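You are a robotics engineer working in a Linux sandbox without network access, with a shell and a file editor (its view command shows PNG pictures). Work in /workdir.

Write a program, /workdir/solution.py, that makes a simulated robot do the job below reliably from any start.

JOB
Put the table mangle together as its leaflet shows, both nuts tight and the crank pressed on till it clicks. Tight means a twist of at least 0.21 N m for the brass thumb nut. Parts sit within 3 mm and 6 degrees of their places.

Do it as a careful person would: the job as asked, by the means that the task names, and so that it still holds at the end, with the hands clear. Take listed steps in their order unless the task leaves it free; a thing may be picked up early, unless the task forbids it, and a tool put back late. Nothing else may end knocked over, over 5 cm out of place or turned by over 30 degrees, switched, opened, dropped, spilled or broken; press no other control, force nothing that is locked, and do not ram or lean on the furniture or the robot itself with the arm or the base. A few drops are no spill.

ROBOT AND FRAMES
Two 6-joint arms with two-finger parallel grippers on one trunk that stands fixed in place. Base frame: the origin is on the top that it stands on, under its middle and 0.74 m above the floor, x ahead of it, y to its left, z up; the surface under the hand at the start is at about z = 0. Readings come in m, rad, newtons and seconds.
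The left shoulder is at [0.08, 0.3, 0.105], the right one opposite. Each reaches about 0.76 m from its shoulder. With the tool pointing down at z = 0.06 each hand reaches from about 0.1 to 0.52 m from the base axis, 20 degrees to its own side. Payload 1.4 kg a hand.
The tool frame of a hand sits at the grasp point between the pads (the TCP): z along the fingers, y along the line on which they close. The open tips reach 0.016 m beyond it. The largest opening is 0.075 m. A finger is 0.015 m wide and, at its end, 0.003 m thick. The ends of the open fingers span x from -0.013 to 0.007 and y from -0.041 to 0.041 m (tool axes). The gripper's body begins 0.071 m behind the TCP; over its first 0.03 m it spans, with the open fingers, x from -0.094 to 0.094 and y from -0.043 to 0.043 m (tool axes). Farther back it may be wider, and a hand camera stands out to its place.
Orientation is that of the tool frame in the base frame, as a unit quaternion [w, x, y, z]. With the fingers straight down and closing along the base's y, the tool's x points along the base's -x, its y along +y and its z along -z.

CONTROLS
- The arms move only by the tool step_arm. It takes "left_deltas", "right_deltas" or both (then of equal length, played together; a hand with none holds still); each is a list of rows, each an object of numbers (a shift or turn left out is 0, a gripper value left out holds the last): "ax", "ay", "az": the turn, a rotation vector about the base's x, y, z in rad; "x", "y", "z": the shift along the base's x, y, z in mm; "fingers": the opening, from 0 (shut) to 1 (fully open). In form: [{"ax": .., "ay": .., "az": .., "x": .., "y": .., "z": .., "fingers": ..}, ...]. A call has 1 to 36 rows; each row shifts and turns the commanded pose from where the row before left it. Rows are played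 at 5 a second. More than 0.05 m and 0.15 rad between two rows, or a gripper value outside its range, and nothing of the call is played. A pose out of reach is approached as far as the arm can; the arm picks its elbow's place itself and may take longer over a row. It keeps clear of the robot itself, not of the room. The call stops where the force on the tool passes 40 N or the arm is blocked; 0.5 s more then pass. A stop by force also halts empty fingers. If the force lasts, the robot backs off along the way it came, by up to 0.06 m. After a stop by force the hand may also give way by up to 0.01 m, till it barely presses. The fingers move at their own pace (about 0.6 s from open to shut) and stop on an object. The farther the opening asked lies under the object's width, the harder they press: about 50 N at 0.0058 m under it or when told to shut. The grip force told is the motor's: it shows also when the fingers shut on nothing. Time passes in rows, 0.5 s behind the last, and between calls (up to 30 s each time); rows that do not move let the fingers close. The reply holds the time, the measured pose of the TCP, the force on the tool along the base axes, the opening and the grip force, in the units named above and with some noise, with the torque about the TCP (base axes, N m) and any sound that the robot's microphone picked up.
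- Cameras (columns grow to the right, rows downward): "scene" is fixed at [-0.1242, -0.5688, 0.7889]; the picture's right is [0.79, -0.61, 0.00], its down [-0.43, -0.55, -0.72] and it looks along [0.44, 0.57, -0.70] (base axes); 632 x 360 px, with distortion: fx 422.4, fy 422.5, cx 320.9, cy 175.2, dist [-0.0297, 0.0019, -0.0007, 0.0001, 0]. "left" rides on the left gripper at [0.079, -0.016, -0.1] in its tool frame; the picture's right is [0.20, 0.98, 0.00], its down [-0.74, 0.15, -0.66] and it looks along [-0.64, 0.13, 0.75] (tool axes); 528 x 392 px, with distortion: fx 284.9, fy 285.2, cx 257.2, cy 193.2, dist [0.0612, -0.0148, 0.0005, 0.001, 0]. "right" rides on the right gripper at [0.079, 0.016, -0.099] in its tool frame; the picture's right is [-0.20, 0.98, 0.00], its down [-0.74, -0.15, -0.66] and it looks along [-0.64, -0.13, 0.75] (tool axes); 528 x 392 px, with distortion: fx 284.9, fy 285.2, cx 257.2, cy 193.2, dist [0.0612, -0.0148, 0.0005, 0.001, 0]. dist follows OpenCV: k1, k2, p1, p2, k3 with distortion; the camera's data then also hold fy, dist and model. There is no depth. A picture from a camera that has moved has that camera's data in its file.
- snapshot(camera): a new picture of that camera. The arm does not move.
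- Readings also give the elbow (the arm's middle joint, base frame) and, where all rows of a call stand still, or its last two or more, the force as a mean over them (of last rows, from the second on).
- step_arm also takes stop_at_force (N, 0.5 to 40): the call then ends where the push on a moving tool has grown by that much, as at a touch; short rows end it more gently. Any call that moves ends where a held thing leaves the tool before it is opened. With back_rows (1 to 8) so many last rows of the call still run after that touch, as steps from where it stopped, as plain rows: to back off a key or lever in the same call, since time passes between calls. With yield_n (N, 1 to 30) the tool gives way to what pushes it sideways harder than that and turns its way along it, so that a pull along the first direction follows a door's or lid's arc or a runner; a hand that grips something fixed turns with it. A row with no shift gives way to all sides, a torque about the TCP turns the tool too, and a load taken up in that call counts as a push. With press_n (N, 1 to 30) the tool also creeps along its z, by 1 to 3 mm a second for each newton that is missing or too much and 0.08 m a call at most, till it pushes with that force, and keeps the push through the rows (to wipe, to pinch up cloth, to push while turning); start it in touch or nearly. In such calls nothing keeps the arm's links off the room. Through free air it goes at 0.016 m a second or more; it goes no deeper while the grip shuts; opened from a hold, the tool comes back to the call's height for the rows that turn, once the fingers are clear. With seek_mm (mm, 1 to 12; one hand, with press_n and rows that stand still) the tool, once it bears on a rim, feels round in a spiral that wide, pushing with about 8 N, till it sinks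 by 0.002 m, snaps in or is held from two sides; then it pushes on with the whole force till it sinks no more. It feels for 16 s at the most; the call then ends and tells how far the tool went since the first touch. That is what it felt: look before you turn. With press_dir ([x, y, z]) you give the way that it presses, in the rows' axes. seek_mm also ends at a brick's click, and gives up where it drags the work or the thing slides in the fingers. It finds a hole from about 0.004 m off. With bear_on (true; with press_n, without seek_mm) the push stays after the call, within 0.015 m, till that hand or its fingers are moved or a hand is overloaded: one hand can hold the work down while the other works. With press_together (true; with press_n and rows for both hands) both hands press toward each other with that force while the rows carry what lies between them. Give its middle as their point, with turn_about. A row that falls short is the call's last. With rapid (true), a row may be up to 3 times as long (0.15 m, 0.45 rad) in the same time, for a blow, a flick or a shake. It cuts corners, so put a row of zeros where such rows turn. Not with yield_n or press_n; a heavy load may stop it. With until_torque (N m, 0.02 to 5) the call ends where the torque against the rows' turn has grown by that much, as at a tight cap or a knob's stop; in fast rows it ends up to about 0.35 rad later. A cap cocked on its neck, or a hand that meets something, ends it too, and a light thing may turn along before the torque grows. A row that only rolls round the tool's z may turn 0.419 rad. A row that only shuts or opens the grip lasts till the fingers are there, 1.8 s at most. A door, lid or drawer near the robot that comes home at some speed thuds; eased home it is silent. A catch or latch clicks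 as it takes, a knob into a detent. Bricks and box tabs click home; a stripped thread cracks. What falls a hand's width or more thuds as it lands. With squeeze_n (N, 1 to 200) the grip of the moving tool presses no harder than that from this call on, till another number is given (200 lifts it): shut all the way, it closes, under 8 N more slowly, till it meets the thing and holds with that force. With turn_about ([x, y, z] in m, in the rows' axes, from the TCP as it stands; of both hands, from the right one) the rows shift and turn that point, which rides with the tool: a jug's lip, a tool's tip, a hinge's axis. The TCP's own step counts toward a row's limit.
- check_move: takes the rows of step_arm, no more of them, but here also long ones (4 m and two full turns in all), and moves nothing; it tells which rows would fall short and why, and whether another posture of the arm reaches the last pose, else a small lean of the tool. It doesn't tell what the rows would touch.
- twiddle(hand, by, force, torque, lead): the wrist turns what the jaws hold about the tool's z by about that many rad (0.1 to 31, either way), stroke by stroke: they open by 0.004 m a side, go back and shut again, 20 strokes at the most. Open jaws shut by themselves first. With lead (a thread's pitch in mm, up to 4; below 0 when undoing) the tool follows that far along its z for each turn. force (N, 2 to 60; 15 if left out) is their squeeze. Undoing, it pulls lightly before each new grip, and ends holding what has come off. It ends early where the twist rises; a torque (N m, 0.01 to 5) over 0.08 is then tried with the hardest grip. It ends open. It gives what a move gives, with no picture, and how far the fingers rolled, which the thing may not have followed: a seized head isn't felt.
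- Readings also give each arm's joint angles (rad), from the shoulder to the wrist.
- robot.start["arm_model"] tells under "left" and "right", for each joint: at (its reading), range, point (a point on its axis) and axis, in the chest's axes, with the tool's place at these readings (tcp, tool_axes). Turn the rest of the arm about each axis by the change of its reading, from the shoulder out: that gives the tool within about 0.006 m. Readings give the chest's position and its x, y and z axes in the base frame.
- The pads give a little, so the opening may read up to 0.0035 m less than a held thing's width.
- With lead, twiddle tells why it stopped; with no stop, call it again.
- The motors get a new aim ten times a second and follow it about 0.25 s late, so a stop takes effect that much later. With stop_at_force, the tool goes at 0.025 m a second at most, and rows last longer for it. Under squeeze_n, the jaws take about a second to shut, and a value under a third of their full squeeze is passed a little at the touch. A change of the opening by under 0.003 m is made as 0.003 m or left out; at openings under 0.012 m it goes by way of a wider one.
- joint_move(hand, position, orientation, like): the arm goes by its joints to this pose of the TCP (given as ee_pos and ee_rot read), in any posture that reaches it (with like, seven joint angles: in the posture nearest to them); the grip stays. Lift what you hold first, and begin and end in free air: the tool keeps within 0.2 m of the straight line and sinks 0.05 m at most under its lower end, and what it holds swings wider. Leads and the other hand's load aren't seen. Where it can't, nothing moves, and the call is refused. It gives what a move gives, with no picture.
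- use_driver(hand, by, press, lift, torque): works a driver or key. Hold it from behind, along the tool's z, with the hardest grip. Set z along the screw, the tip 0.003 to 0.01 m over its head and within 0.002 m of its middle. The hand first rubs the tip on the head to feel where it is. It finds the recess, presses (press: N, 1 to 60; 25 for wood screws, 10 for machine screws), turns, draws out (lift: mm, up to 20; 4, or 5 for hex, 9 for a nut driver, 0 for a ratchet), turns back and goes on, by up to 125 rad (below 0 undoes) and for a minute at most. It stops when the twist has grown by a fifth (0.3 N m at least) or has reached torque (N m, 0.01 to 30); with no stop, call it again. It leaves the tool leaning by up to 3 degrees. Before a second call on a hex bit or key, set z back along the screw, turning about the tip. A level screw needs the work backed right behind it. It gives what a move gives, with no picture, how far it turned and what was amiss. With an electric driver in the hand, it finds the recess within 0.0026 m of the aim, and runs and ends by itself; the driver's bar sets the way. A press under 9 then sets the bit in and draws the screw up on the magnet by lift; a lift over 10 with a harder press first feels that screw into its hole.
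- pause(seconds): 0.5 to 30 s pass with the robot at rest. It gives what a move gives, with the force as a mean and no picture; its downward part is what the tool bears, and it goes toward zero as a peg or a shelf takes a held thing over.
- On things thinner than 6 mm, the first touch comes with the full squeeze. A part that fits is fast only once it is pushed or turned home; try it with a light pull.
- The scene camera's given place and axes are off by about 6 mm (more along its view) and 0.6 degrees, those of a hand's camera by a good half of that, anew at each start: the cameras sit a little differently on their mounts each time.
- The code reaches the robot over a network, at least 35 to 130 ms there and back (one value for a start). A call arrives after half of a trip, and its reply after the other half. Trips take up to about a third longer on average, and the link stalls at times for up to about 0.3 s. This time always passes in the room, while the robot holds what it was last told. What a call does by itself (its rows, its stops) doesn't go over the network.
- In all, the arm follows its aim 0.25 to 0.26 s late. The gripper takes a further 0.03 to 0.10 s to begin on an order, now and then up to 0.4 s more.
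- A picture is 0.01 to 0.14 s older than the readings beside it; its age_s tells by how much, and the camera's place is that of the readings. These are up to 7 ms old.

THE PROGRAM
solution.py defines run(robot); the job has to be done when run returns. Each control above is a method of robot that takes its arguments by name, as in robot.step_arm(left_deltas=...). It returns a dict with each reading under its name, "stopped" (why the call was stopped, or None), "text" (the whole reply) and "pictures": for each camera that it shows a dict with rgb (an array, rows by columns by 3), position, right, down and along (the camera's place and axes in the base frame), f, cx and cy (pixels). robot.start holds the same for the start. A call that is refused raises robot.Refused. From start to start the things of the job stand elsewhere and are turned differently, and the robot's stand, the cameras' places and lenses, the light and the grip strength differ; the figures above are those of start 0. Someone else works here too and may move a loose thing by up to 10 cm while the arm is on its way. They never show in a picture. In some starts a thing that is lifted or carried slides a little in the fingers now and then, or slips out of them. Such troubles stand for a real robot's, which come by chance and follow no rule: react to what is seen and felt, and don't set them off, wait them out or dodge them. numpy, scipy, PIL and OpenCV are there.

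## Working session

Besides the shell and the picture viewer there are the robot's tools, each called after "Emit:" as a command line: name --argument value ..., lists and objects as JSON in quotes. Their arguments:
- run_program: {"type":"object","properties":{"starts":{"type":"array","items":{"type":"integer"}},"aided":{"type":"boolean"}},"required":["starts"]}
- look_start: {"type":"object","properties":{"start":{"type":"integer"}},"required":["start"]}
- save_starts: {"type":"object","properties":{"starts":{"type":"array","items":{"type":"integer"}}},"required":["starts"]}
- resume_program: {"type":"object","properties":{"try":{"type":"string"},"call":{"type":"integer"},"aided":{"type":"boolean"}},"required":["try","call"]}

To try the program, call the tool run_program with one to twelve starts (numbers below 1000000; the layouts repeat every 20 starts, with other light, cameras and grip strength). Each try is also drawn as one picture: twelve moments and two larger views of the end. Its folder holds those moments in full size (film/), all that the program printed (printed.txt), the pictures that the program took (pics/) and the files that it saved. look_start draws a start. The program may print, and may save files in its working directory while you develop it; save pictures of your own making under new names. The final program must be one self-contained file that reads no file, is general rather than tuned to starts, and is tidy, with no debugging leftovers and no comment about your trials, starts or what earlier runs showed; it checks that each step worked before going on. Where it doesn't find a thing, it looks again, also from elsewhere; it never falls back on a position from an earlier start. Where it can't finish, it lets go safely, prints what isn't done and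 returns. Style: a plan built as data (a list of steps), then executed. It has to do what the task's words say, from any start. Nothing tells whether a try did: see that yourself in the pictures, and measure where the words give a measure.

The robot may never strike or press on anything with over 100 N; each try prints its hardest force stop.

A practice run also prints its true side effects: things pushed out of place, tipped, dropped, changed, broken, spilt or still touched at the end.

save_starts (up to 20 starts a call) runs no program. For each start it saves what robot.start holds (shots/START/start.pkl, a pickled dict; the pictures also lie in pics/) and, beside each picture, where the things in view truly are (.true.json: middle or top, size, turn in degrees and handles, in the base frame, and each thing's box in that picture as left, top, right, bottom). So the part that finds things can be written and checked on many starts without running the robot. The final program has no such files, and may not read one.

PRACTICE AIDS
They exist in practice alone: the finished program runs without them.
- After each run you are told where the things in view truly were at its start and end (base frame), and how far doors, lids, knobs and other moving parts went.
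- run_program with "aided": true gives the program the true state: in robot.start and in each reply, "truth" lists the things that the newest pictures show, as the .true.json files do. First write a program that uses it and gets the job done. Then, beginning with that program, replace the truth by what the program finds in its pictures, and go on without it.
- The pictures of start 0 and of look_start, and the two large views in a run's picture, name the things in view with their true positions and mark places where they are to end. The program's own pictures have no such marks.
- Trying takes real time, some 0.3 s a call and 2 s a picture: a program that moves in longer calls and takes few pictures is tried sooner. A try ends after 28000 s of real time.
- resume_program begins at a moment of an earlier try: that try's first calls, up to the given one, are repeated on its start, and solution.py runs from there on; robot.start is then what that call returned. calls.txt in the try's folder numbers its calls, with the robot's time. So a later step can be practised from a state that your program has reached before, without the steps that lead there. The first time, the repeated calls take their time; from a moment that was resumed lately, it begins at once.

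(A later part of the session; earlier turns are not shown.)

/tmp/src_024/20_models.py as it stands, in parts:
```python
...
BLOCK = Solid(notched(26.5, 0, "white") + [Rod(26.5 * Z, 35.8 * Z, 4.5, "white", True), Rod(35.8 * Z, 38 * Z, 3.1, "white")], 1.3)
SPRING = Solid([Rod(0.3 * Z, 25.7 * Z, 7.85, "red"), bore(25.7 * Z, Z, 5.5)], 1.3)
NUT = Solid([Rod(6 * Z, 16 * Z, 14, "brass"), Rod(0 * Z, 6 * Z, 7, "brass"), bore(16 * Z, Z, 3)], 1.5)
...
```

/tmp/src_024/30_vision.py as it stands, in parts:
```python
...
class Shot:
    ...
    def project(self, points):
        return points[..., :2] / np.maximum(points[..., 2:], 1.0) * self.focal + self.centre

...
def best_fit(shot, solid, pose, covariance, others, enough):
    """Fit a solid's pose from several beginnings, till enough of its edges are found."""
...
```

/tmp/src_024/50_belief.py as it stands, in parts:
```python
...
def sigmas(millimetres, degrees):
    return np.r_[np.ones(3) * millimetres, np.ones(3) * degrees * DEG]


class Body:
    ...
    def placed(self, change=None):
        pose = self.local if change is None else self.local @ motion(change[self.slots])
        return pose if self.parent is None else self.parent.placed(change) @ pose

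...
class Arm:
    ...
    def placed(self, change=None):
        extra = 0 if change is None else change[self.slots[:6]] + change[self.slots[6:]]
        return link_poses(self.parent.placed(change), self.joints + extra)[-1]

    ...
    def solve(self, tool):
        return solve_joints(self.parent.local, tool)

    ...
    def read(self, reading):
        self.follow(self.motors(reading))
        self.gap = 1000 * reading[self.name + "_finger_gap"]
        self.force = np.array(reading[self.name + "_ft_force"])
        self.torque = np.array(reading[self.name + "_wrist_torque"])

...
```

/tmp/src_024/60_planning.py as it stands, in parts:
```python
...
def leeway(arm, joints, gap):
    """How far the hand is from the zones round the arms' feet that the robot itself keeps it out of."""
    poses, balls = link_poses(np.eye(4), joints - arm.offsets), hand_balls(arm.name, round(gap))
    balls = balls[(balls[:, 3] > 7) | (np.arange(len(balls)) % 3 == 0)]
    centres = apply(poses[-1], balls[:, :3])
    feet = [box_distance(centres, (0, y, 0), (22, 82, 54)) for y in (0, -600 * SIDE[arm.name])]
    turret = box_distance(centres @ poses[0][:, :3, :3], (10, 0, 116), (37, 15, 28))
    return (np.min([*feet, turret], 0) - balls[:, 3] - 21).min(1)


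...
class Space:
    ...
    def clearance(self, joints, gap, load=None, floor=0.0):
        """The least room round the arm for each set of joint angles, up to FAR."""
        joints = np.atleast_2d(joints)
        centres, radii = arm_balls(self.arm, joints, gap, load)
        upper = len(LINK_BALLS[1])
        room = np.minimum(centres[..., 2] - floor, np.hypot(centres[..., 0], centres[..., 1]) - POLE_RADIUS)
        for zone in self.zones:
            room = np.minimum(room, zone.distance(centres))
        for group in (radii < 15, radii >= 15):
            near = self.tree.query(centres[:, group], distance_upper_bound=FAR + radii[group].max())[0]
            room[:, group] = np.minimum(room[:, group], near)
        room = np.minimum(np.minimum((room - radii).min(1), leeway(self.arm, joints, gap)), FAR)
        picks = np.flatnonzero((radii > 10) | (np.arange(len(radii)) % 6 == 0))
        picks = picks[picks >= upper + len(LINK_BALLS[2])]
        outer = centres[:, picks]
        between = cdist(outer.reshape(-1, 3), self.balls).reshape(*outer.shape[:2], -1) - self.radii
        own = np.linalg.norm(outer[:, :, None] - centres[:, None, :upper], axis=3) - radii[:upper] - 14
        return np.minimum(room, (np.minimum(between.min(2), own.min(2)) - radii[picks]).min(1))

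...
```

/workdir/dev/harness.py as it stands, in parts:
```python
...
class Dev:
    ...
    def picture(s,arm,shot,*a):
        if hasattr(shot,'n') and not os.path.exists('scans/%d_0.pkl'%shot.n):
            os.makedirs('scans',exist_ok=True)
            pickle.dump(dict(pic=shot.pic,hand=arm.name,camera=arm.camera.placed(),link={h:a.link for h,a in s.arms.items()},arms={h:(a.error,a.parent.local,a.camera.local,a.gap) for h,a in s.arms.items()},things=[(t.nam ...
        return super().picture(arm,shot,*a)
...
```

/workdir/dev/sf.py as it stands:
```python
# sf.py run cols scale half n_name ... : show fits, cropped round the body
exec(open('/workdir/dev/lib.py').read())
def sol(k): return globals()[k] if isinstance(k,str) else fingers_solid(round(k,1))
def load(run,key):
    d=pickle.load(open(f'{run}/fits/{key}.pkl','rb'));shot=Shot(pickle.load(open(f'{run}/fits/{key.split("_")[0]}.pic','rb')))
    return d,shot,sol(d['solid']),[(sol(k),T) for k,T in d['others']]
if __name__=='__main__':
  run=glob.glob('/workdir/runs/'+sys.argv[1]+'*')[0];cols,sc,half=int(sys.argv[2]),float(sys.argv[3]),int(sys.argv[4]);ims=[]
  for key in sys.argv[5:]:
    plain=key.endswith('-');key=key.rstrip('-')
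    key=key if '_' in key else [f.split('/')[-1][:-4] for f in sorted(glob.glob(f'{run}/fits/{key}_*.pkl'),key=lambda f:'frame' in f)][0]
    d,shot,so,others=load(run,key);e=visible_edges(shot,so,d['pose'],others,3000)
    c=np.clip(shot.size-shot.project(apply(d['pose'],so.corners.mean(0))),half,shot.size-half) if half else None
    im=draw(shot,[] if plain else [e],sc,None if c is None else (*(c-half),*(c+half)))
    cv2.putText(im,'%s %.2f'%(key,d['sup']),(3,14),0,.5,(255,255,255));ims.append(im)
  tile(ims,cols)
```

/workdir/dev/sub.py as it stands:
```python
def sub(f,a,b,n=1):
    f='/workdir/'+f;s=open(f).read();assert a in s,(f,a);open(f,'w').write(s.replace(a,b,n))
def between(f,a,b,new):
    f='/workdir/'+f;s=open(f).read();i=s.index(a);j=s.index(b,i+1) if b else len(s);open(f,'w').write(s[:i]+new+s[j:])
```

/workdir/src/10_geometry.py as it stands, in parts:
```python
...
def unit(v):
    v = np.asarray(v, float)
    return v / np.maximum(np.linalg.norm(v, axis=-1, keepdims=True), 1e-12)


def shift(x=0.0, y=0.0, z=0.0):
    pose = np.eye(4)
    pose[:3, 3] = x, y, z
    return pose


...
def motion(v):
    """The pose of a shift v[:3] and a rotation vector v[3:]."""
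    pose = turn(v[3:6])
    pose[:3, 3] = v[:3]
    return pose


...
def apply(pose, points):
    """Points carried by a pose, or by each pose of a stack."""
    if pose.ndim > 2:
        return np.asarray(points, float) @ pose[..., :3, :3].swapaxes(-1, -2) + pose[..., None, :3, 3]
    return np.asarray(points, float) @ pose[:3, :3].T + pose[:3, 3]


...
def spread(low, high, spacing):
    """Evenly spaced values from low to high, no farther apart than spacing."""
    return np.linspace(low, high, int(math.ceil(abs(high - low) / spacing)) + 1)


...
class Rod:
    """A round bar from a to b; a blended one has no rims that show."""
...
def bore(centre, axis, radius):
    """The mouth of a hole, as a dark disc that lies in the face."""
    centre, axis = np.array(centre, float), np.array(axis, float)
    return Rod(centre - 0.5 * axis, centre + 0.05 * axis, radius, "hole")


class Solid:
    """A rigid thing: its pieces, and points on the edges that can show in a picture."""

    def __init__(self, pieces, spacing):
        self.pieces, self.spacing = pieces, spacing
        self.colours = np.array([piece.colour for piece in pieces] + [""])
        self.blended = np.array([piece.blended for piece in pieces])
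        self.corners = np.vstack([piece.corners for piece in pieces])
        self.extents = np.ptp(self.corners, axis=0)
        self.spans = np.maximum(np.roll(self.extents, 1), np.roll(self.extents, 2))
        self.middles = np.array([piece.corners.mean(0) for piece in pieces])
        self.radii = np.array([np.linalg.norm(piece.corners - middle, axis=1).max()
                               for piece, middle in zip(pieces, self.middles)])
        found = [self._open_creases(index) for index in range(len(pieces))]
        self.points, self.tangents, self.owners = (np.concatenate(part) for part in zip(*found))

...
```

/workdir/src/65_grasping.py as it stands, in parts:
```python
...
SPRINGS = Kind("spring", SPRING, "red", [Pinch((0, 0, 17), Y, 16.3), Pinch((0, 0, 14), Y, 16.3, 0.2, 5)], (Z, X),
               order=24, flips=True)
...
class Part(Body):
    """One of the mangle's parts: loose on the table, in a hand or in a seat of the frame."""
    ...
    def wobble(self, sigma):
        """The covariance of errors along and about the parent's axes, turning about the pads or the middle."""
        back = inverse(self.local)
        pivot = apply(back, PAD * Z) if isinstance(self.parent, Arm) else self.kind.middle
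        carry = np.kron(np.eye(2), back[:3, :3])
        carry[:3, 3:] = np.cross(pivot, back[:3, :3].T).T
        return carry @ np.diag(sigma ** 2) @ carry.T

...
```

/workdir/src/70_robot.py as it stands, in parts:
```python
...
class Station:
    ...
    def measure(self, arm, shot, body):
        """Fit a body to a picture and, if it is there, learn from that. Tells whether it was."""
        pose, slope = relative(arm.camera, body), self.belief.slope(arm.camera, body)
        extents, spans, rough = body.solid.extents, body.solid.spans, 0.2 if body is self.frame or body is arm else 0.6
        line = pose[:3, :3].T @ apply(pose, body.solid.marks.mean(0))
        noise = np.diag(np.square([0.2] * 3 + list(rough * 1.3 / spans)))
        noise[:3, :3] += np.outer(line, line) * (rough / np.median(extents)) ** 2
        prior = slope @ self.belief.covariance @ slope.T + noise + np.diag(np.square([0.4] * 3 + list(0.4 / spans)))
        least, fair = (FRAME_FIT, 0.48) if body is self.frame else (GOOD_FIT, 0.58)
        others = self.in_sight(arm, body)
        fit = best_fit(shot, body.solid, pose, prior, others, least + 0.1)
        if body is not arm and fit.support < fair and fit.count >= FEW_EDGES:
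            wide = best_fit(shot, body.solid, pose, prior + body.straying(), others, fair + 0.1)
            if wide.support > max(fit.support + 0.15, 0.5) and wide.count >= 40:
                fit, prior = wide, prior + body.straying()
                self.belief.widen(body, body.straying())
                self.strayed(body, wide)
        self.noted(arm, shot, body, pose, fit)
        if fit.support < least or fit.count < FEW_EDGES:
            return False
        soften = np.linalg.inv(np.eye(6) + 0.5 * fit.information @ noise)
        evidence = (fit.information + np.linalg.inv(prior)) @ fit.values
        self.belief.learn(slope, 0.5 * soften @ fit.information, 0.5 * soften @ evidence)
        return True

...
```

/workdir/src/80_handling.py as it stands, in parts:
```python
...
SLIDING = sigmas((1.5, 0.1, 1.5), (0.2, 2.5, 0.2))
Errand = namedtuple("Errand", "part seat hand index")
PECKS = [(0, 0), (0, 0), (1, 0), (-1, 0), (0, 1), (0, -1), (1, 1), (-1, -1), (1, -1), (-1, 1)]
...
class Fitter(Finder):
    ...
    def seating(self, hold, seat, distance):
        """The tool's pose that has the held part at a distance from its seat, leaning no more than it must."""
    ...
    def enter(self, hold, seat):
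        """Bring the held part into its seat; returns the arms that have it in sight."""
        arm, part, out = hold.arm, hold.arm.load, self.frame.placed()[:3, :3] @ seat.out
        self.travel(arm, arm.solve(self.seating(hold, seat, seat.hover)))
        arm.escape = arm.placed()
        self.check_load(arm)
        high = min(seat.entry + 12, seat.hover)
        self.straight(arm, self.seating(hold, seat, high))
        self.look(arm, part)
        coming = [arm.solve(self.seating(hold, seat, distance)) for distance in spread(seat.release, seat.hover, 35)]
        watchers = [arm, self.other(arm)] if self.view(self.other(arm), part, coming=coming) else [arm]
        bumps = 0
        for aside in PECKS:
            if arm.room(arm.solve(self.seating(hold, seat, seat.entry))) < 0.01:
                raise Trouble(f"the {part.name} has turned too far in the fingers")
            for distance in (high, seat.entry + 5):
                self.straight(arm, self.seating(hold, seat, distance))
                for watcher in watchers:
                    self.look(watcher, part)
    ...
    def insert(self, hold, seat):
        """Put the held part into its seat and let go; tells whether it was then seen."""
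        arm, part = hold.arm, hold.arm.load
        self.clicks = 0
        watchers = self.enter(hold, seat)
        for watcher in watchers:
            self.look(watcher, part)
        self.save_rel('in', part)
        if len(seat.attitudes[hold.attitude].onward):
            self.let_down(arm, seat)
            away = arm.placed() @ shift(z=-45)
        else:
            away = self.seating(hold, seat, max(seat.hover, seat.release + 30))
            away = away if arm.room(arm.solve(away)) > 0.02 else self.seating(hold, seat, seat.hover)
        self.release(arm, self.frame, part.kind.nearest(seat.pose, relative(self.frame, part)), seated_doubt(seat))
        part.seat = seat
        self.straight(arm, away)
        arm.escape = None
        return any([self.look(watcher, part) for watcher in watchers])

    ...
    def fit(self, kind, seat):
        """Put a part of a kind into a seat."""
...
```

```bash
cd /workdir; export OMP_NUM_THREADS=1; cat > /tmp/e.py <<'E'
exec(open('/workdir/dev/sub.py').read())
P='src/60_planning.py';H='src/80_handling.py'
sub(P,'''    """How far the hand is from the zones round the arms' feet that the robot itself keeps it out of."""''','''    """How far the hand is from the zones that the robot keeps it out of, and the wrist from the arm's own axis."""''')
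sub(P,'''    return (np.min([*feet, turret], 0) - balls[:, 3] - 21).min(1)''','''    wrist = (poses[4][:, :3, 3] * poses[0][:, :3, 0]).sum(1)
    return np.minimum((np.min([*feet, turret], 0) - balls[:, 3] - 21).min(1), wrist - 22)''')
sub(P,'''.reshape(*outer.shape[:2], -1) - self.radii''','''.reshape(*outer.shape[:2], len(self.balls)) - self.radii''')
sub(H,'''        coming = [arm.solve(self.seating(hold, seat, distance)) for distance in spread(seat.release, seat.hover, 35)]
''','''        tools = [self.seating(hold, seat, distance) for distance in spread(seat.release, seat.hover, 35)]
        onward = [shift(*self.frame.placed()[:3, :3] @ step) @ tools[0] for step in seat.attitudes[hold.attitude].onward]
        coming = arm.solve(np.array([*tools, *onward, *(tool @ RETREAT for tool in onward[-1:])]))
        coming = coming[np.isfinite(coming).all(1)]
''')
sub(H,'away = arm.placed() @ shift(z=-45)','away = arm.placed() @ RETREAT')
sub(H,'Errand = namedtuple','RETREAT = shift(z=-45)\nErrand = namedtuple')
E
python3 /tmp/e.py; grep -n "TROUBLE\|STEP" runs/024_start8/log.txt | cut -c1-120 | tail -18; awk '/STEP 10 /,/STEP 12 /' runs/024_start8/log.txt | grep -v "match\|tried\|frame sup\|play #\|File\|~~\|self\.\|raise\|Trace" | cut -c1-150 | head -120
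```

```text
1462:STEP 8 fit the right pressure block #263 t492
1553:STEP 9 fit the left pressure block #300 t546
1644:STEP 10 fit the right spring #363 t644
1867:TROUBLE #499 fit the right spring: the spring does not go in 
2066:TROUBLE #614 fit the right spring: the spring does not go in 
2167:STEP 11 fit the left spring #666 t975
2244:STEP 12 fit the top beam #721 t1072
2345:STEP 13 fit the right nut #791 t1163
2425:STEP 14 fit the left nut #833 t1224
2534:STEP 15 tighten the right nut #900 t1324
2681:STEP 16 tighten the left nut #1044 t1586
2810:STEP 17 fit the front feed board #1170 t1832
2835:TROUBLE #1184 fit the front feed board: no clear way 
2847:TROUBLE #1184 fit the front feed board: no clear way 
2930:STEP 18 fit the rear feed board #1234 t1975
2994:STEP 19 fit the crank #1276 t2046
3050:TROUBLE #1320 fit the crank: stopped in row 8 (right hand): the held thing left the tool; the commanded pose is now
3170:STEP 20 press the crank on #1395 t2264
STEP 10 fit the right spring #363 t644
   SIGHT #366 right 0.1s [('spring', '0.95', (306, -204, 2))]
    #366 r spring sup 0.86 n 121 fit [-5.8 -4.1 11.1] [ 1.6 -3.5 -0. ] d 286
  PLAN 0.7 R [] w16 pick 30/0.53 seat 30/0.40
    #369 r spring sup 0.58 n 121 fit [2.4 3.6 4.5] [0.3 0.1 0. ] d 170
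    #371 r spring sup 0.53 n 121 fit [2.  2.8 2.2] [-0.1  0.4  0. ] d 159
    #373 r spring sup 0.47 n 121 fit [1.6 2.1 1.2] [-0.8  1.2 -0. ] d 147
    #381 r spring sup 0.43 n 76 fit [-8.9  0.3 -2. ] [-0.3 -1.  -0. ] d 147
  PLAN 0.4 R [] w16 pick held seat 30/0.31
    #383 r spring sup 0.62 n 78 fit [-7.7  0.5 -3.8] [-0.7 -2.4 -0. ] d 149
    #385 r spring sup 0.49 n 71 fit [-6.8  0.7 -2.7] [-1.1 -1.4 -0. ] d 151
    #390 r spring sup 0.53 n 79 fit [-6.6  0.6 -2.7] [-0.4 -1.  -0. ] d 151
    STRAYED spring 0.52 [ 6.9  2.1 -0.2] [-0.2  1.1 -0. ]
    #391 l spring sup 0.52 n 65 fit [ 6.9  2.1 -0.2] [-0.2  1.1 -0. ] d 221
    STRAYED spring 0.71 [ 3.6  0.1 -3.6] [ -1.7 -16.6  -0.7]
    #393 r spring sup 0.71 n 58 fit [ 3.6  0.1 -3.6] [ -1.7 -16.6  -0.7] d 147
    #394 l spring sup 0.46 n 81 fit [ 1.4  1.2 -3.4] [ 2.8  4.3 -0.1] d 228
  #397 t697 above right off [ 0.5 -0.   0.1] [-0.1  0.   0. ] F [-1.2 -0.9 -2.5] gap 15.9 W 0.19
  #398 t699 work right off [2.2 1.6 8. ] [ 0.7 -1.   0.2] F [0.6 0.9 3.1] gap 15.9 W 0.19
  #399 t703 work right off [2.1 1.  7.6] [ 0.8 -1.3 -0.1] F [-1.6 -4.9 -0.9] gap 15.9 W 0.19
    #401 r spring sup 0.71 n 66 fit [-2.9  0.5 -0.3] [ 0.7 -3.1  0. ] d 145
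    STRAYED spring 0.52 [ 1.6  1.7 -3.9] [-0.2 15.   0.1]
    #402 l spring sup 0.52 n 65 fit [ 1.6  1.7 -3.9] [-0.2 15.   0.1] d 219
    STRAYED spring 0.70 [ 1.   0.  -1.5] [ -1.8 -15.4  -0.6]
    #404 r spring sup 0.70 n 58 fit [ 1.   0.  -1.5] [ -1.8 -15.4  -0.6] d 146
    #405 l spring sup 0.39 n 74 fit [-0.4  0.2  0.7] [ 0.7  1.  -0. ] d 227
  #408 t711 above right off [ 0.7 -0.1  0. ] [ 0.   0.1 -0.3] F [0.9 2.1 0.9] gap 15.9 W 0.19
  #409 t712 work right off [2.3 0.7 8.4] [ 0.6 -1.  -0.2] F [0.8 1.6 3.4] gap 15.9 W 0.19
  #410 t716 work right off [ 2.3 -0.4  8.1] [ 0.6 -1.3 -0.3] F [-1.  -0.9  0.8] gap 15.9 W 0.19
    #412 r spring sup 0.64 n 58 fit [-1.7  0.1 -0.2] [-0.2 -1.5  0. ] d 145
    #413 l spring sup 0.35 n 87 fit [0.9 0.1 0.1] [-1.2 -1.1 -0. ] d 222
    #415 r spring sup 0.69 n 57 fit [-1.3  0.   0.1] [-0.5  0.   0. ] d 144
    #416 l spring sup 0.31 n 87 fit [-3.3 -1.5  5.9] [-1.3  0.9 -0. ] d 226
  #420 t722 above right off [ 0.7 -0.6  0.8] [ 0.  -0.1 -0. ] F [-1.7 -1.9 -1.2] gap 15.9 W 0.19
  #421 t724 work right off [3.1 0.3 8.3] [ 0.6 -1.3 -0.4] F [0.2 2.  6.7] gap 15.9 W 0.19
  #422 t728 work right off [2.8 1.1 8.2] [ 1.  -1.5 -0.3] F [-1.4 -2.8 -0.1] gap 15.9 W 0.19
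    #424 r spring sup 0.65 n 59 fit [-0.7  0.1 -0.2] [-1.1 -0.1 -0. ] d 144
    #425 l spring sup 0.40 n 96 fit [-0.5  0.3 -0.2] [ 0.4 -0.3 -0. ] d 220
    #427 r spring sup 0.67 n 57 fit [-1.7  0.2  0. ] [-0.6 -0.1 -0. ] d 144
    #428 l spring sup 0.35 n 88 fit [-1.4 -0.3  1.9] [-0.9 -1.4 -0. ] d 226
  #429 t732 above right off [-0.5 -0.3 -0.4] [-0.  -0.1  0. ] F [1.5 2.2 1.3] gap 15.9 W 0.19
  #430 t733 work right off [ 3.1 -0.2  7.6] [-0.1 -1.2 -0.2] F [-0.7  2.   6.3] gap 15.9 W 0.19
  #431 t737 work right off [1.5 0.2 8. ] [ 0.8 -1.1 -0.2] F [1.1 1.  2.6] gap 15.9 W 0.19
    #433 r spring sup 0.77 n 58 fit [-1.5  0.1 -0. ] [-0.6  0.1  0. ] d 144
    #434 l spring sup 0.40 n 88 fit [-0.1 -0.3  1.2] [-0.6 -1.1 -0. ] d 220
    #436 r spring sup 0.73 n 56 fit [-1.3  0.2 -0.2] [-0.8  0.5 -0. ] d 144
    #437 l spring sup 0.32 n 85 fit [-1.7 -1.   2.7] [-0.5 -1.   0. ] d 224
  #441 t743 above right off [0.6 0.  0.6] [ 0.1 -0.1 -0.1] F [1.  0.  0.7] gap 15.9 W 0.19
  #442 t745 work right off [2.8 0.7 8. ] [ 0.4 -0.9 -0.5] F [0.5 1.2 3.7] gap 15.9 W 0.19
  #443 t748 work right off [2.7 0.5 7.8] [ 0.7 -1.3 -0.4] F [-0.5 -3.  -0.4] gap 15.9 W 0.19
    #445 r spring sup 0.48 n 60 fit [-1.1  0.3 -0.4] [-1.   0.4  0. ] d 144
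    #446 l spring sup 0.40 n 74 fit [ 1.8  1.5 -3.2] [ 0.5  0.1 -0. ] d 220
    #448 r spring sup 0.75 n 59 fit [ 0.5 -0.   0.1] [-1.6  0.3  0. ] d 144
    #449 l spring sup 0.44 n 99 fit [-0.7 -0.5  1.5] [ 1.1 -0.   0. ] d 224
  #451 t753 above right off [-0.3  0.1 -0.3] [-0.  -0.1  0.2] F [-1.3 -3.  -1.8] gap 15.9 W 0.19
  #452 t755 work right off [2.6 1.8 8.1] [ 0.8 -1.1 -0.1] F [0.3 1.6 3.5] gap 15.9 W 0.19
  #453 t758 work right off [3.  2.  8.6] [ 1.1 -1.4 -0.1] F [0.9 0.4 2.4] gap 15.9 W 0.19
    #455 r spring sup 0.72 n 58 fit [-1.4  0.   0.1] [-0.4  0.3  0. ] d 144
    #456 l spring sup 0.40 n 88 fit [-0.3  0.  -0.1] [-0.2 -0.5 -0. ] d 220
    #458 r spring sup 0.74 n 57 fit [-0.3  0.   0. ] [-0.4  0.2  0. ] d 144
    #459 l spring sup 0.39 n 88 fit [-1.7 -1.1  2.7] [-0.1 -0.5  0. ] d 223
  #463 t765 above right off [ 0.7 -0.6 -0.6] [ 0.1 -0.  -0.1] F [-1.  -2.4 -1.3] gap 15.9 W 0.19
  #464 t766 work right off [3.2 1.2 7.8] [ 0.6 -1.1 -0.4] F [-0.9  1.4  3.8] gap 15.9 W 0.19
  #465 t770 work right off [2.3 1.1 8. ] [ 0.8 -1.2 -0.3] F [-1.8 -2.7  0.8] gap 15.9 W 0.19
    #467 r spring sup 0.67 n 58 fit [ 0.1  0.  -0.1] [-1.2  0.5  0. ] d 144
    #468 l spring sup 0.42 n 85 fit [ 2.4  1.5 -3.6] [ 0.4  0.7 -0. ] d 221
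    #470 r spring sup 0.74 n 56 fit [-0.7  0.1  0. ] [-0.5 -0.2 -0. ] d 144
    #471 l spring sup 0.40 n 93 fit [ 1.   0.3 -1.3] [0.4 0.  0. ] d 225
  #474 t776 above right off [-0.4  0.3 -0.3] [0.1 0.2 0.1] F [0.4 3.5 1.7] gap 15.9 W 0.19
  #475 t777 work right off [1.8 0.7 7.9] [ 0.6 -0.8 -0.4] F [-0.8  0.7  4.1] gap 15.9 W 0.19
  #476 t781 work right off [2.  0.5 8. ] [ 0.4 -1.2 -0.3] F [ 0.4 -0.4  1.8] gap 15.9 W 0.19
    #478 r spring sup 0.68 n 57 fit [-0.7 -0.  -0. ] [-0.6 -0.2  0. ] d 144
    #479 l spring sup 0.42 n 74 fit [ 3.1  2.3 -6.3] [ 0.1  1.1 -0. ] d 220
    #481 r spring sup 0.71 n 56 fit [-0.2  0.1  0. ] [-0.5 -0.6 -0. ] d 145
    #482 l spring sup 0.35 n 89 fit [ 0.1 -0.5  1.1] [0.1 0.8 0. ] d 224
  #486 t787 above right off [0.8 0.4 0.9] [ 0.  -0.2 -0.1] F [-0.2  0.1 -0.2] gap 15.9 W 0.19
  #487 t789 work right off [2.2 0.7 8.4] [ 0.8 -1.2 -0.3] F [0.7 0.7 3.6] gap 15.9 W 0.19
  #488 t793 work right off [2.7 1.7 8.4] [ 1.1 -1.  -0.2] F [0.6 0.6 1.5] gap 15.9 W 0.19
    #490 r spring sup 0.66 n 59 fit [ 0.3 -0.2 -0.1] [-0.5 -0.2  0. ] d 145
    #491 l spring sup 0.39 n 87 fit [ 1.9  0.1 -0.7] [ 0.1 -0.7  0. ] d 219
    #493 r spring sup 0.70 n 57 fit [-1.4  0.2 -0.1] [ 0.2 -0.1 -0. ] d 144
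    #494 l spring sup 0.34 n 87 fit [-3.4 -2.   5.8] [-0.4  0.9  0. ] d 224
  #497 t798 above right off [ 0.4 -0.2 -0.9] [-0.1 -0.  -0.1] F [-1.2  0.3  2. ] gap 15.9 W 0.19
  #498 t800 work right off [2.7 1.7 8.2] [ 1.  -1.3 -0.3] F [0.8 1.7 4.3] gap 15.9 W 0.19
  #499 t804 work right off [3.3 1.  8.3] [ 0.9 -1.5 -0.5] F [0.2 2.1 4. ] gap 15.9 W 0.19
TROUBLE #499 fit the right spring: the spring does not go in 
<run_path>.Trouble: the spring does not go in

  PLAN 0.5 R [] w16 pick held seat 49/0.72
    #502 r spring sup 0.74 n 72 fit [-1.9 -0.3 -0. ] [ 0.6 -0.1  0. ] d 144
    #504 r spring sup 0.74 n 57 fit [-0.  -0.1 -0.1] [-0.7 -0.3 -0. ] d 145
    #507 r spring sup 0.67 n 59 fit [-0.4  0.  -0.1] [-0.6 -0.2  0. ] d 145
    #508 l spring sup 0.39 n 100 fit [ 2.8  3.  -6.1] [ 0.9 -0.6 -0.1] d 171
    #510 r spring sup 0.76 n 56 fit [-0.4  0.1 -0. ] [-0.3  0.1 -0. ] d 146
    #511 l spring sup 0.37 n 74 fit [ 4.2  2.5 -5.4] [ 0.9  1.5 -0. ] d 175
  #515 t821 above right off [0.8 0.2 0.6] [ 0.2 -0.2  0. ] F [0.2 0.  0.8] gap 15.9 W 0.19
  #516 t823 work right off [2.4 1.  7.2] [ 0.7 -1.1 -0.1] F [-2.7 -2.8  0.5] gap 15.9 W 0.19
  #517 t827 work right off [1.7 1.3 7.7] [ 0.9 -1.  -0.1] F [0.2 0.1 1.7] gap 15.9 W 0.19
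    #519 r spring sup 0.70 n 60 fit [ 1.3 -0.3  0. ] [-0.5 -0.1  0. ] d 146
    #520 l spring sup 0.41 n 97 fit [1.6 0.4 0.5] [-0.1  1.8  0. ] d 169
    #522 r spring sup 0.69 n 57 fit [ 0.9 -0.1 -0.1] [-0.8 -0.6 -0. ] d 144
    #523 l spring sup 0.37 n 101 fit [-1.7 -0.6  2.4] [0.5 0.4 0. ] d 175
  #524 t831 above right off [ 0.2 -0.3  1.5] [-0. -0.  0.] F [-0.1  1.6  1. ] gap 15.9 W 0.19
  #525 t832 work right off [2.3 0.1 8. ] [ 0.5 -1.1 -0.3] F [0.  0.8 3.2] gap 15.9 W 0.19
  #526 t836 work right off [1.9 0.4 8.2] [ 0.9 -1.3 -0.3] F [1.5 1.4 4. ] gap 15.9 W 0.19
    #528 r spring sup 0.68 n 57 fit [-0.7 -0.1 -0.1] [-0.5 -0.7 -0. ] d 144
    #529 l spring sup 0.35 n 95 fit [-3.3 -2.   5.6] [-1.1  4.   0.1] d 170
    #531 r spring sup 0.68 n 59 fit [-0.2  0.  -0.1] [-1.2 -1.5 -0. ] d 144
    #532 l spring sup 0.38 n 101 fit [-3.  -1.6  5.2] [-0.1  0.9  0. ] d 175
  #534 t841 above right off [ 0.2  0.3 -0.2] [-0.1  0.1  0.1] F [0.8 1.7 3. ] gap 15.9 W 0.19
  #535 t843 work right off [1.8 0.5 8. ] [ 0.7 -1.2 -0.3] F [-1.  -2.3  0.9] gap 15.9 W 0.19
  #536 t846 work right off [ 2.2 -0.1  8.3] [ 0.6 -1.2 -0.4] F [0.8 2.9 4.2] gap 15.9 W 0.19
    #538 r spring sup 0.76 n 61 fit [-0.6 -0.4 -0.1] [-1.5 -1.3 -0. ] d 144
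    #539 l spring sup 0.39 n 85 fit [ 3.3  2.5 -7. ] [ 1.3 -1.1 -0. ] d 169
    #541 r spring sup 0.70 n 55 fit [-0.2  0.1  0. ] [-0.6 -0.4 -0. ] d 145
    #542 l spring sup 0.37 n 60 fit [ 4.   2.8 -7.5] [ 2.1 -1.3 -0. ] d 176
  #545 t852 above right off [ 0.3 -0.4 -0.8] [-0.3  0.1 -0. ] F [1.1 0.1 0.4] gap 15.9 W 0.19
  #546 t854 work right off [2.  1.  7.8] [ 0.8 -1.  -0.2] F [2.2 3.7 3.9] gap 15.9 W 0.19
  #547 t858 work right off [1.9 1.3 7.4] [ 1.1 -1.1 -0.2] F [-1.3 -2.  -0.1] gap 15.9 W 0.19
    #549 r spring sup 0.67 n 61 fit [ 0.9 -0.3  0.1] [-0.7 -0.2  0. ] d 145
```

```bash
cd /workdir; export OMP_NUM_THREADS=1; python3 dev/sf.py 024_start8 5 3 40 373 381 383 390 391 393 394 404 405 433 434 478 479 508 511
```

```text
(no output)
```

View /workdir/v/a.png

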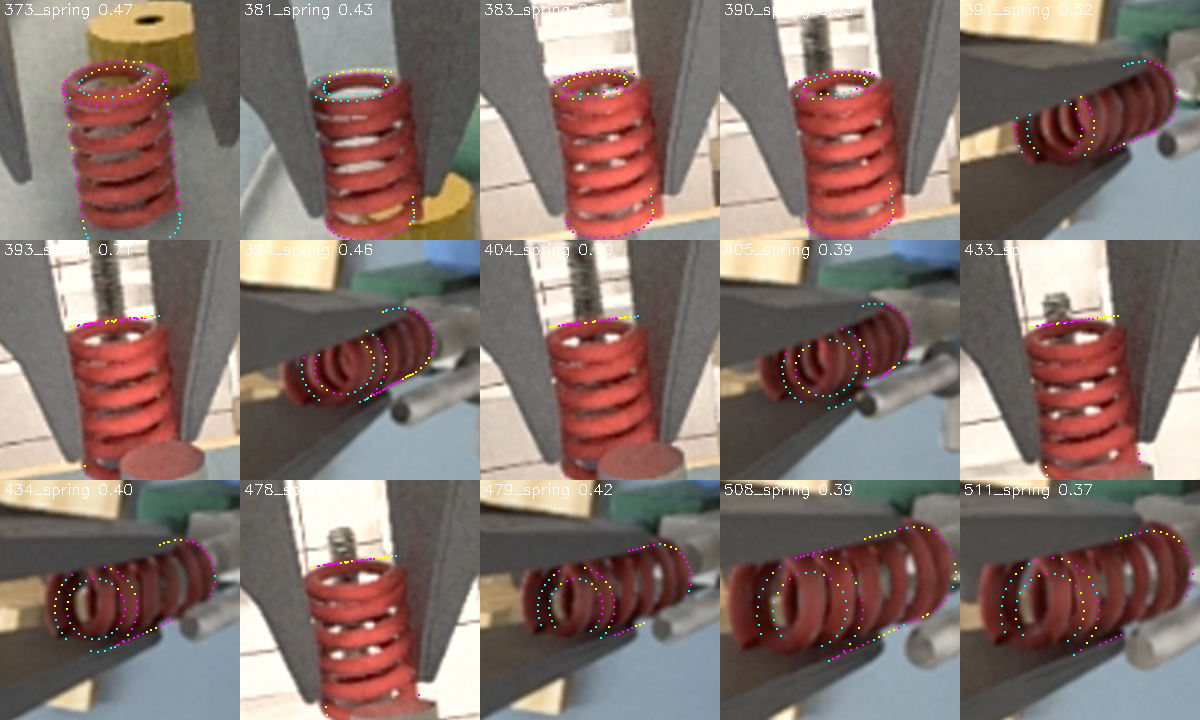

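```bash
cd /workdir; export OMP_NUM_THREADS=1; sed -n 168,228p src/10_geometry.py; sed -n 262,296p src/10_geometry.py; cat dev/sf.py | tail -12; ls runs/02[34]*/fits/*spring.pkl | wc -l
```

```text
    def distance(self, points):
        along = (points - self.a) @ self.axis
        radial = np.linalg.norm(points - self.a - along[..., None] * self.axis, axis=-1)
        return np.maximum(radial - self.radius, np.abs(along - self.length / 2) - self.length / 2)

    def entry(self, eye, rays):
        start, rate = (eye - self.a) @ self.axis, rays @ self.axis
        offset, flat = eye - self.a - start * self.axis, rays - np.outer(rate, self.axis)
        a, b = (flat * flat).sum(1) + 1e-12, flat @ offset
        square = b * b - a * (offset @ offset - (self.radius - SKIN) ** 2)
        root = np.sqrt(np.maximum(square, 0))
        rate = np.where(np.abs(rate) < 1e-9, 1e-9, rate)
        ends = (SKIN - start) / rate, (self.length - SKIN - start) / rate
        near = np.maximum((-b - root) / a, np.minimum(*ends))
        far = np.minimum((-b + root) / a, np.maximum(*ends))
        return np.where((square > 0) & (near < far) & (near > 0), near, np.inf)

    def creases(self, spacing):
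        rims = [circle(end, self.axis, self.radius, spacing) for end in (self.a, self.b)]
        return np.vstack([rim[0] for rim in rims]), np.vstack([rim[1] for rim in rims])

    def surface(self, spacing):
        rings = [(self.a + self.axis * along, self.radius) for along in spread(0, self.length, spacing)]
        rings += [(end, radius) for end in (self.a, self.b) for radius in np.arange(0.1, self.radius, spacing)]
        return np.vstack([circle(centre, self.axis, radius, spacing)[0] for centre, radius in rings])

    def outline(self, eye, spacing):
        """Points on the two lines where the bar turns away from the eye."""
        offset = eye - self.a - ((eye - self.a) @ self.axis) * self.axis
        cosine = self.radius / max(np.linalg.norm(offset), 1e-6)
        if cosine > 0.9:
            return np.zeros((0, 3))
        toward, side = unit(offset), np.cross(self.axis, unit(offset))
        count = max(2, int(self.length / spacing))
        line = self.a + np.outer((np.arange(count) + 0.5) / count, self.b - self.a)
        sine = math.sqrt(1 - cosine ** 2)
        return np.vstack([line + self.radius * (cosine * toward + s * sine * side) for s in (-1, 1)])


def circle(centre, axis, radius, spacing):
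    u, v = across(axis)
    angles = np.linspace(0, 2 * math.pi, max(14, int(2 * math.pi * radius / spacing)), endpoint=False)
    cos, sin = np.cos(angles)[:, None], np.sin(angles)[:, None]
    return centre + radius * (cos * u + sin * v), cos * v - sin * u


def box(xs, ys, zs, colour, blended=False):
    return Hull([(x, y, z) for x in xs for y in ys for z in zs], colour, blended)


def prism(profile, ys, colour):
    """A profile in x and z, drawn out along y."""
    return Hull([(x, y, z) for x, z in profile for y in ys], colour)


def bore(centre, axis, radius):
    """The mouth of a hole, as a dark disc that lies in the face."""
    centre, axis = np.array(centre, float), np.array(axis, float)
    return Rod(centre - 0.5 * axis, centre + 0.05 * axis, radius, "hole")


    @cached_property
    def surface(self):
        return thinned(np.vstack([piece.surface(2.5) for piece in self.pieces]), 1.8)

    @cached_property
    def marks(self):
        """A few points, far apart, that stand for the whole."""
        marks = [self.points[0]]
        for _ in range(23):
            marks.append(self.points[cdist(self.points, marks).min(1).argmax()])
        return np.array(marks)

    def distance(self, points):
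        return np.min([piece.distance(points) for piece in self.pieces], 0)

    def cast(self, eye, rays):
        """For unit rays: how far to the first piece, and which it is (-1: none)."""
        depth, which = np.full(len(rays), np.inf), np.full(len(rays), -1)
        offsets = self.middles - eye
        passing = (offsets ** 2).sum(1) - (rays @ offsets.T) ** 2 < self.radii ** 2
        for index in np.flatnonzero(passing.any(0)):
            rows = np.flatnonzero(passing[:, index])
            entry = self.pieces[index].entry(eye, rays[rows])
            nearer = entry < depth[rows]
            depth[rows[nearer]], which[rows[nearer]] = entry[nearer], index
        return depth, which

    def edges(self, eye):
        """Points, directions and pieces of all edges and outlines, seen or hidden."""
        found = [(self.points, self.tangents, self.owners)]
        for index, piece in enumerate(self.pieces):
            if isinstance(piece, Rod) and piece.length > 2:
                line = piece.outline(eye, self.spacing)
                found.append((line, np.tile(piece.axis, (len(line), 1)), np.full(len(line), index)))
        return (np.concatenate(part) for part in zip(*found))
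    d=pickle.load(open(f'{run}/fits/{key}.pkl','rb'));shot=Shot(pickle.load(open(f'{run}/fits/{key.split("_")[0]}.pic','rb')))
    return d,shot,sol(d['solid']),[(sol(k),T) for k,T in d['others']]
if __name__=='__main__':
  run=glob.glob('/workdir/runs/'+sys.argv[1]+'*')[0];cols,sc,half=int(sys.argv[2]),float(sys.argv[3]),int(sys.argv[4]);ims=[]
  for key in sys.argv[5:]:
    plain=key.endswith('-');key=key.rstrip('-')
    key=key if '_' in key else [f.split('/')[-1][:-4] for f in sorted(glob.glob(f'{run}/fits/{key}_*.pkl'),key=lambda f:'frame' in f)][0]
    d,shot,so,others=load(run,key);e=visible_edges(shot,so,d['pose'],others,3000)
    c=np.clip(shot.size-shot.project(apply(d['pose'],so.corners.mean(0))),half,shot.size-half) if half else None
    im=draw(shot,[] if plain else [e],sc,None if c is None else (*(c-half),*(c+half)))
    cv2.putText(im,'%s %.2f'%(key,d['sup']),(3,14),0,.5,(255,255,255));ims.append(im)
  tile(ims,cols)
527
```

```bash
cd /workdir; export OMP_NUM_THREADS=1; cat > /tmp/e.py <<'E'
exec(open('/workdir/dev/sub.py').read())
G='src/10_geometry.py'
sub(G,'''    """A rigid thing: its pieces, and points on the edges that can show in a picture."""

    def __init__(self, pieces, spacing):''','''    """A rigid thing: its pieces, and points on the edges that can show in a picture, or on its outline alone."""

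    def __init__(self, pieces, spacing, outlined=False):''')
sub(G,'np.array([piece.blended for piece in pieces])','np.array([piece.blended or outlined for piece in pieces])')
E
python3 /tmp/e.py; cat > /tmp/t4.py <<'E'
__name__='x';exec(open('/workdir/dev/sf.py').read())
fs=[f for f in sorted(glob.glob('/workdir/runs/02[34]*/fits/*spring.pkl')) if not ('024_start8' in f and 390<int(f.split('/')[-1].split('_')[0])<640)]
fs=fs[::4];data=[load(f.split('/fits')[0],f.split('/')[-1][:-4]) for f in fs];print(len(data))
models={'old':SPRING}
for r,h in ((7.85,.3),(8.15,0),(8.4,-.2)): models['out%.2f'%r]=Solid([Rod(h*Z,(26-h)*Z,r,'red')],1.0,True)
g=Part(SPRINGS);rng=np.random.default_rng(0)
for name,so in models.items():
    res=[]
    for d,shot,_,others in data:
        P=d['before'];mid=apply(P,13*Z);line=P[:3,:3].T@mid
        C=g.wobble(sigmas(1.5,3));C[:3,:3]+=np.outer(line,line)*.04**2
        f=best_fit(shot,so,P,C,others,.4);Q=P@motion(f.values);m=apply(Q,13*Z)
        W=g.wobble(sigmas(3,6));errs=[]
        for k in range(2):
            P2=P@motion(np.random.default_rng(k).multivariate_normal(np.zeros(6),W*.6));f2=best_fit(shot,so,P2,W,others,.6);Q2=P2@motion(f2.values)
            errs.append(np.abs(shot.project(apply(Q2,[0*Z,26*Z]))-shot.project(apply(Q,[0*Z,26*Z]))).max()*np.linalg.norm(mid)/285)
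        res.append((np.linalg.norm(mid),f.support,f.count,100*(np.linalg.norm(m)/np.linalg.norm(mid)-1),np.linalg.norm(np.cross(m,unit(mid))),*errs))
    res=np.array(res)
    for lab,sel in (('near',res[:,0]<160),('far',res[:,0]>=160)):
        r=res[sel];print(name,lab,len(r),'sup %.2f (p10 %.2f) n %d depth%% %.1f across %.2f  refit err med %.2f p90 %.2f'%(np.median(r[:,1]),np.percentile(r[:,1],10),np.median(r[:,2]),np.median(r[:,3]),np.median(r[:,4]),np.median(r[:,5:]),np.percentile(r[:,5:],90)))
E
python3 /tmp/t4.py
```

```text
109
old near 63 sup 0.50 (p10 0.39) n 72 depth% 1.1 across 0.51  refit err med 0.98 p90 2.92
old far 46 sup 0.57 (p10 0.36) n 93 depth% -2.1 across 0.80  refit err med 0.65 p90 3.17
out7.85 near 63 sup 0.61 (p10 0.43) n 48 depth% 1.6 across 0.57  refit err med 0.79 p90 3.03
out7.85 far 46 sup 0.71 (p10 0.39) n 78 depth% -2.6 across 0.90  refit err med 0.68 p90 1.65
out8.15 near 63 sup 0.63 (p10 0.49) n 48 depth% 2.9 across 0.53  refit err med 1.09 p90 3.11
out8.15 far 46 sup 0.70 (p10 0.42) n 81 depth% -0.3 across 0.91  refit err med 0.66 p90 2.45
out8.40 near 63 sup 0.62 (p10 0.50) n 48 depth% 4.6 across 0.57  refit err med 1.22 p90 3.16
out8.40 far 46 sup 0.71 (p10 0.37) n 79 depth% 1.2 across 0.95  refit err med 0.72 p90 3.47
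```

```bash
cd /workdir; export OMP_NUM_THREADS=1; cat > /tmp/e.py <<'E'
exec(open('/workdir/dev/sub.py').read())
sub('src/20_models.py','SPRING = Solid([Rod(0.3 * Z, 25.7 * Z, 7.85, "red"), bore(25.7 * Z, Z, 5.5)], 1.3)','SPRING = Solid([Rod(0.1 * Z, 25.9 * Z, 8.0, "red")], 1.0, outlined=True)')
sub('src/70_robot.py','''            if wide.support > max(fit.support + 0.15, 0.5) and wide.count >= 40:''','''            if wide.support > max(fit.support + 0.15, 0.5) and wide.support * wide.count > max(20, 1.25 * fit.support * fit.count):''')
E
python3 /tmp/e.py; awk '/STEP 17 /,/STEP 18 /' runs/024_start8/log.txt | grep -v "match\|tried\|frame sup\|~~\|self\.\|raise\|Trace" | cut -c1-130 | head -50; grep -h STRAYED runs/024*/log.txt | grep -v frame | awk '{print $2}' | sort | uniq -c
```

```text
STEP 17 fit the front feed board #1170 t1832
      play #1171 l 26 off [ 0.9 -0.1 -0.2] dq [-0.54  0.37 -0.65  0.39 -0.56 -0.45] push [ 1 -1  1 -1  1 -1] c [ 0.1   0.43 -0.41 
   SIGHT #1173 left 0.4s [('feed board', '1.28', (283, 369, 2))]
    #1173 l feed board sup 0.85 n 425 fit [-1.8 -0.1  2.6] [-0.  -0.3 -0. ] d 276
  PLAN 0.6 L [] w12 pick 0/0.46 seat 0/0.23
      play #1175 l 32 off [-0.1 -0.2  0.9] dq [ 0.44  0.4  -0.54  0.62  0.58 -0.24] push [-1 -1 -1 -1 -1  1] c [-0.02  0.33 -0.27 
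    #1176 l feed board sup 0.60 n 276 fit [-0.6  1.3  0.6] [ 0.1 -0.1 -0.2] d 190
      play #1177 l 3 off [ 0.  -0.5 -0.1] dq [ 0.04  0.49 -0.37  0.42  0.27  0.18] push [-1  1  1 -1 -1  1] c [-0.02  0.15 -0.17  
    #1178 l feed board sup 0.59 n 274 fit [-0.2  0.5 -0.5] [ 0.1 -0.  -0.1] d 174
      play #1179 l 3 off [-0.3  0.3  0. ] dq [ 0.23 -0.1   0.08 -0.    0.35  0.65] push [ 1  1  1 -1 -1  1] c [-0.11  0.18 -0.18  
    #1180 l feed board sup 0.56 n 278 fit [-0.3  0.2 -0.5] [ 0.  -0.   0.1] d 158
      play #1181 l 1 off [-0.4  0.  -0.6] dq [ 0.08  0.17 -0.01  0.07  0.17  0.41] push [-1  1  1 -1 -1 -1] c [-0.11  0.13 -0.18  
      play #1183 l 9 off [-0.1  0.4 -0.2] dq [ 0.02  0.19 -0.1   0.09 -0.13 -0.05] push [-1 -1 -1  1 -1 -1] c [-0.12  0.09 -0.17  
    #1184 l feed board sup 0.50 n 163 fit [ 0.1  0.7 -0.5] [0.  0.  0.2] d 154
  PLAN 0.3 L [] w12 pick held seat 0/0.23
TROUBLE #1184 fit the front feed board: no clear way 
  File "solution.py", line 2149, in insert
  File "solution.py", line 2099, in enter
  File "solution.py", line 1535, in travel
<run_path>.Blocked: no clear way

  PLAN 1.0 L [] w12 pick held seat 0/0.23
TROUBLE #1184 fit the front feed board: no clear way 
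  File "solution.py", line 2149, in insert
  File "solution.py", line 2099, in enter
  File "solution.py", line 1535, in travel
<run_path>.Blocked: no clear way

      play #1186 l 48 off [1.  0.6 1.3] dq [ 0.03 -0.12 -0.18  0.22 -0.33  0.11] push [ 1  1 -1  1  1  1] c [-0.14  0.19 -0.06  0.
    #1187 l feed board sup 0.67 n 162 fit [ 0.1 -0.1 -0.3] [ 0.2  0.2 -0.2] d 155
      play #1188 l 4 off [ 0.1  0.6 -0.3] dq [ 0.01 -0.37  0.47 -0.41 -0.12  0.02] push [-1  1  1 -1  1  1] c [-0.1   0.29 -0.14  
      play #1189 l 1 off [ 0.2 -0.1 -1.3] dq [ 0.01  0.27 -0.   -0.12  0.02  0.16] push [-1  1 -1 -1  1  1] c [-0.1   0.22 -0.15  
      play #1190 l 5 off [ 0.2 -0.3  1.2] dq [ 0.01  0.12 -0.41  0.42  0.02  0.09] push [-1  1  1 -1  1 -1] c [-0.1   0.22 -0.15  
      play #1192 l 6 off [-0.3 -0.2 -2. ] dq [ 0.02  0.26  0.16 -0.23  0.1  -0.21] push [ 1 -1 -1  1  1 -1] c [-0.16  0.11 -0.2   
    #1193 l feed board sup 0.69 n 187 fit [ 2.8 -1.2 -1.3] [-0.1 -0.1 -0.2] d 187
      play #1195 l 42 off [-0.1 -1.6 -0.8] dq [-0.29 -0.35  0.18 -0.06 -0.61 -0.39] push [1 1 1 1 1 1] c [-0.1   0.18 -0.29  0.19 
   SIGHT #1197 left 0.4s [('feed board', '1.28', (289, 449, 2))]
    #1197 l feed board sup 0.85 n 426 fit [-1.7 -0.5  2.6] [ 0.1  0.1 -0. ] d 271
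  PLAN 0.6 L [] w12 pick 0/0.45 seat 0/0.23
      play #1199 l 34 off [-0.2  0.   1.6] dq [ 0.23 -0.09 -0.3   0.39  0.33  0.02] push [-1 -1 -1 -1 -1  1] c [-0.13  0.27 -0.17 
    #1200 l feed board sup 0.58 n 274 fit [-0.5  0.5  0.7] [ 0.1  0.  -0.3] d 191
      play #1201 l 3 off [0.4 0.5 0.2] dq [ 0.    0.3  -0.34  0.27 -0.01  0.29] push [-1  1  1 -1 -1  1] c [-0.16  0.19 -0.09  0.0
    #1202 l feed board sup 0.60 n 272 fit [-0.5  0.1  0.1] [0.  0.1 0. ] d 173
      play #1203 l 3 off [0.2 0.4 0.1] dq [-0.01  0.36 -0.38  0.34 -0.07  0.08] push [ 1  1  1 -1 -1 -1] c [-0.2   0.11 -0.02 -0.0
    #1204 l feed board sup 0.61 n 278 fit [-0.7  0.1 -0.1] [0.  0.2 0. ] d 158
      play #1205 l 1 off [0.  0.1 0.2] dq [-0.    0.1  -0.15  0.16 -0.02 -0.05] push [ 1 -1  1 -1 -1 -1] c [-0.23  0.09  0.   -0.0
      play #1207 l 9 off [-0.2  0.4 -1.2] dq [ 0.03  0.29  0.01 -0.06 -0.11  0.  ] push [ 1 -1 -1  1 -1 -1] c [-0.23  0.01 -0.02 -
    #1208 l feed board sup 0.55 n 163 fit [ 0.1  0.8 -0.5] [ 0.2 -0.1 -0. ] d 155
  PLAN 0.3 L [] w12 pick held seat 0/0.23
      play #1210 l 56 off [ 0.1 -0.5  0.8] dq [-0.19 -0.03 -0.13  0.05 -0.21  0.09] push [ 1  1 -1  1  1  1] c [-0.14  0.05  0.03 
      2 bearing
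      4 crank
      1 nut
      1 pressure
     10 spring
      1 top
```

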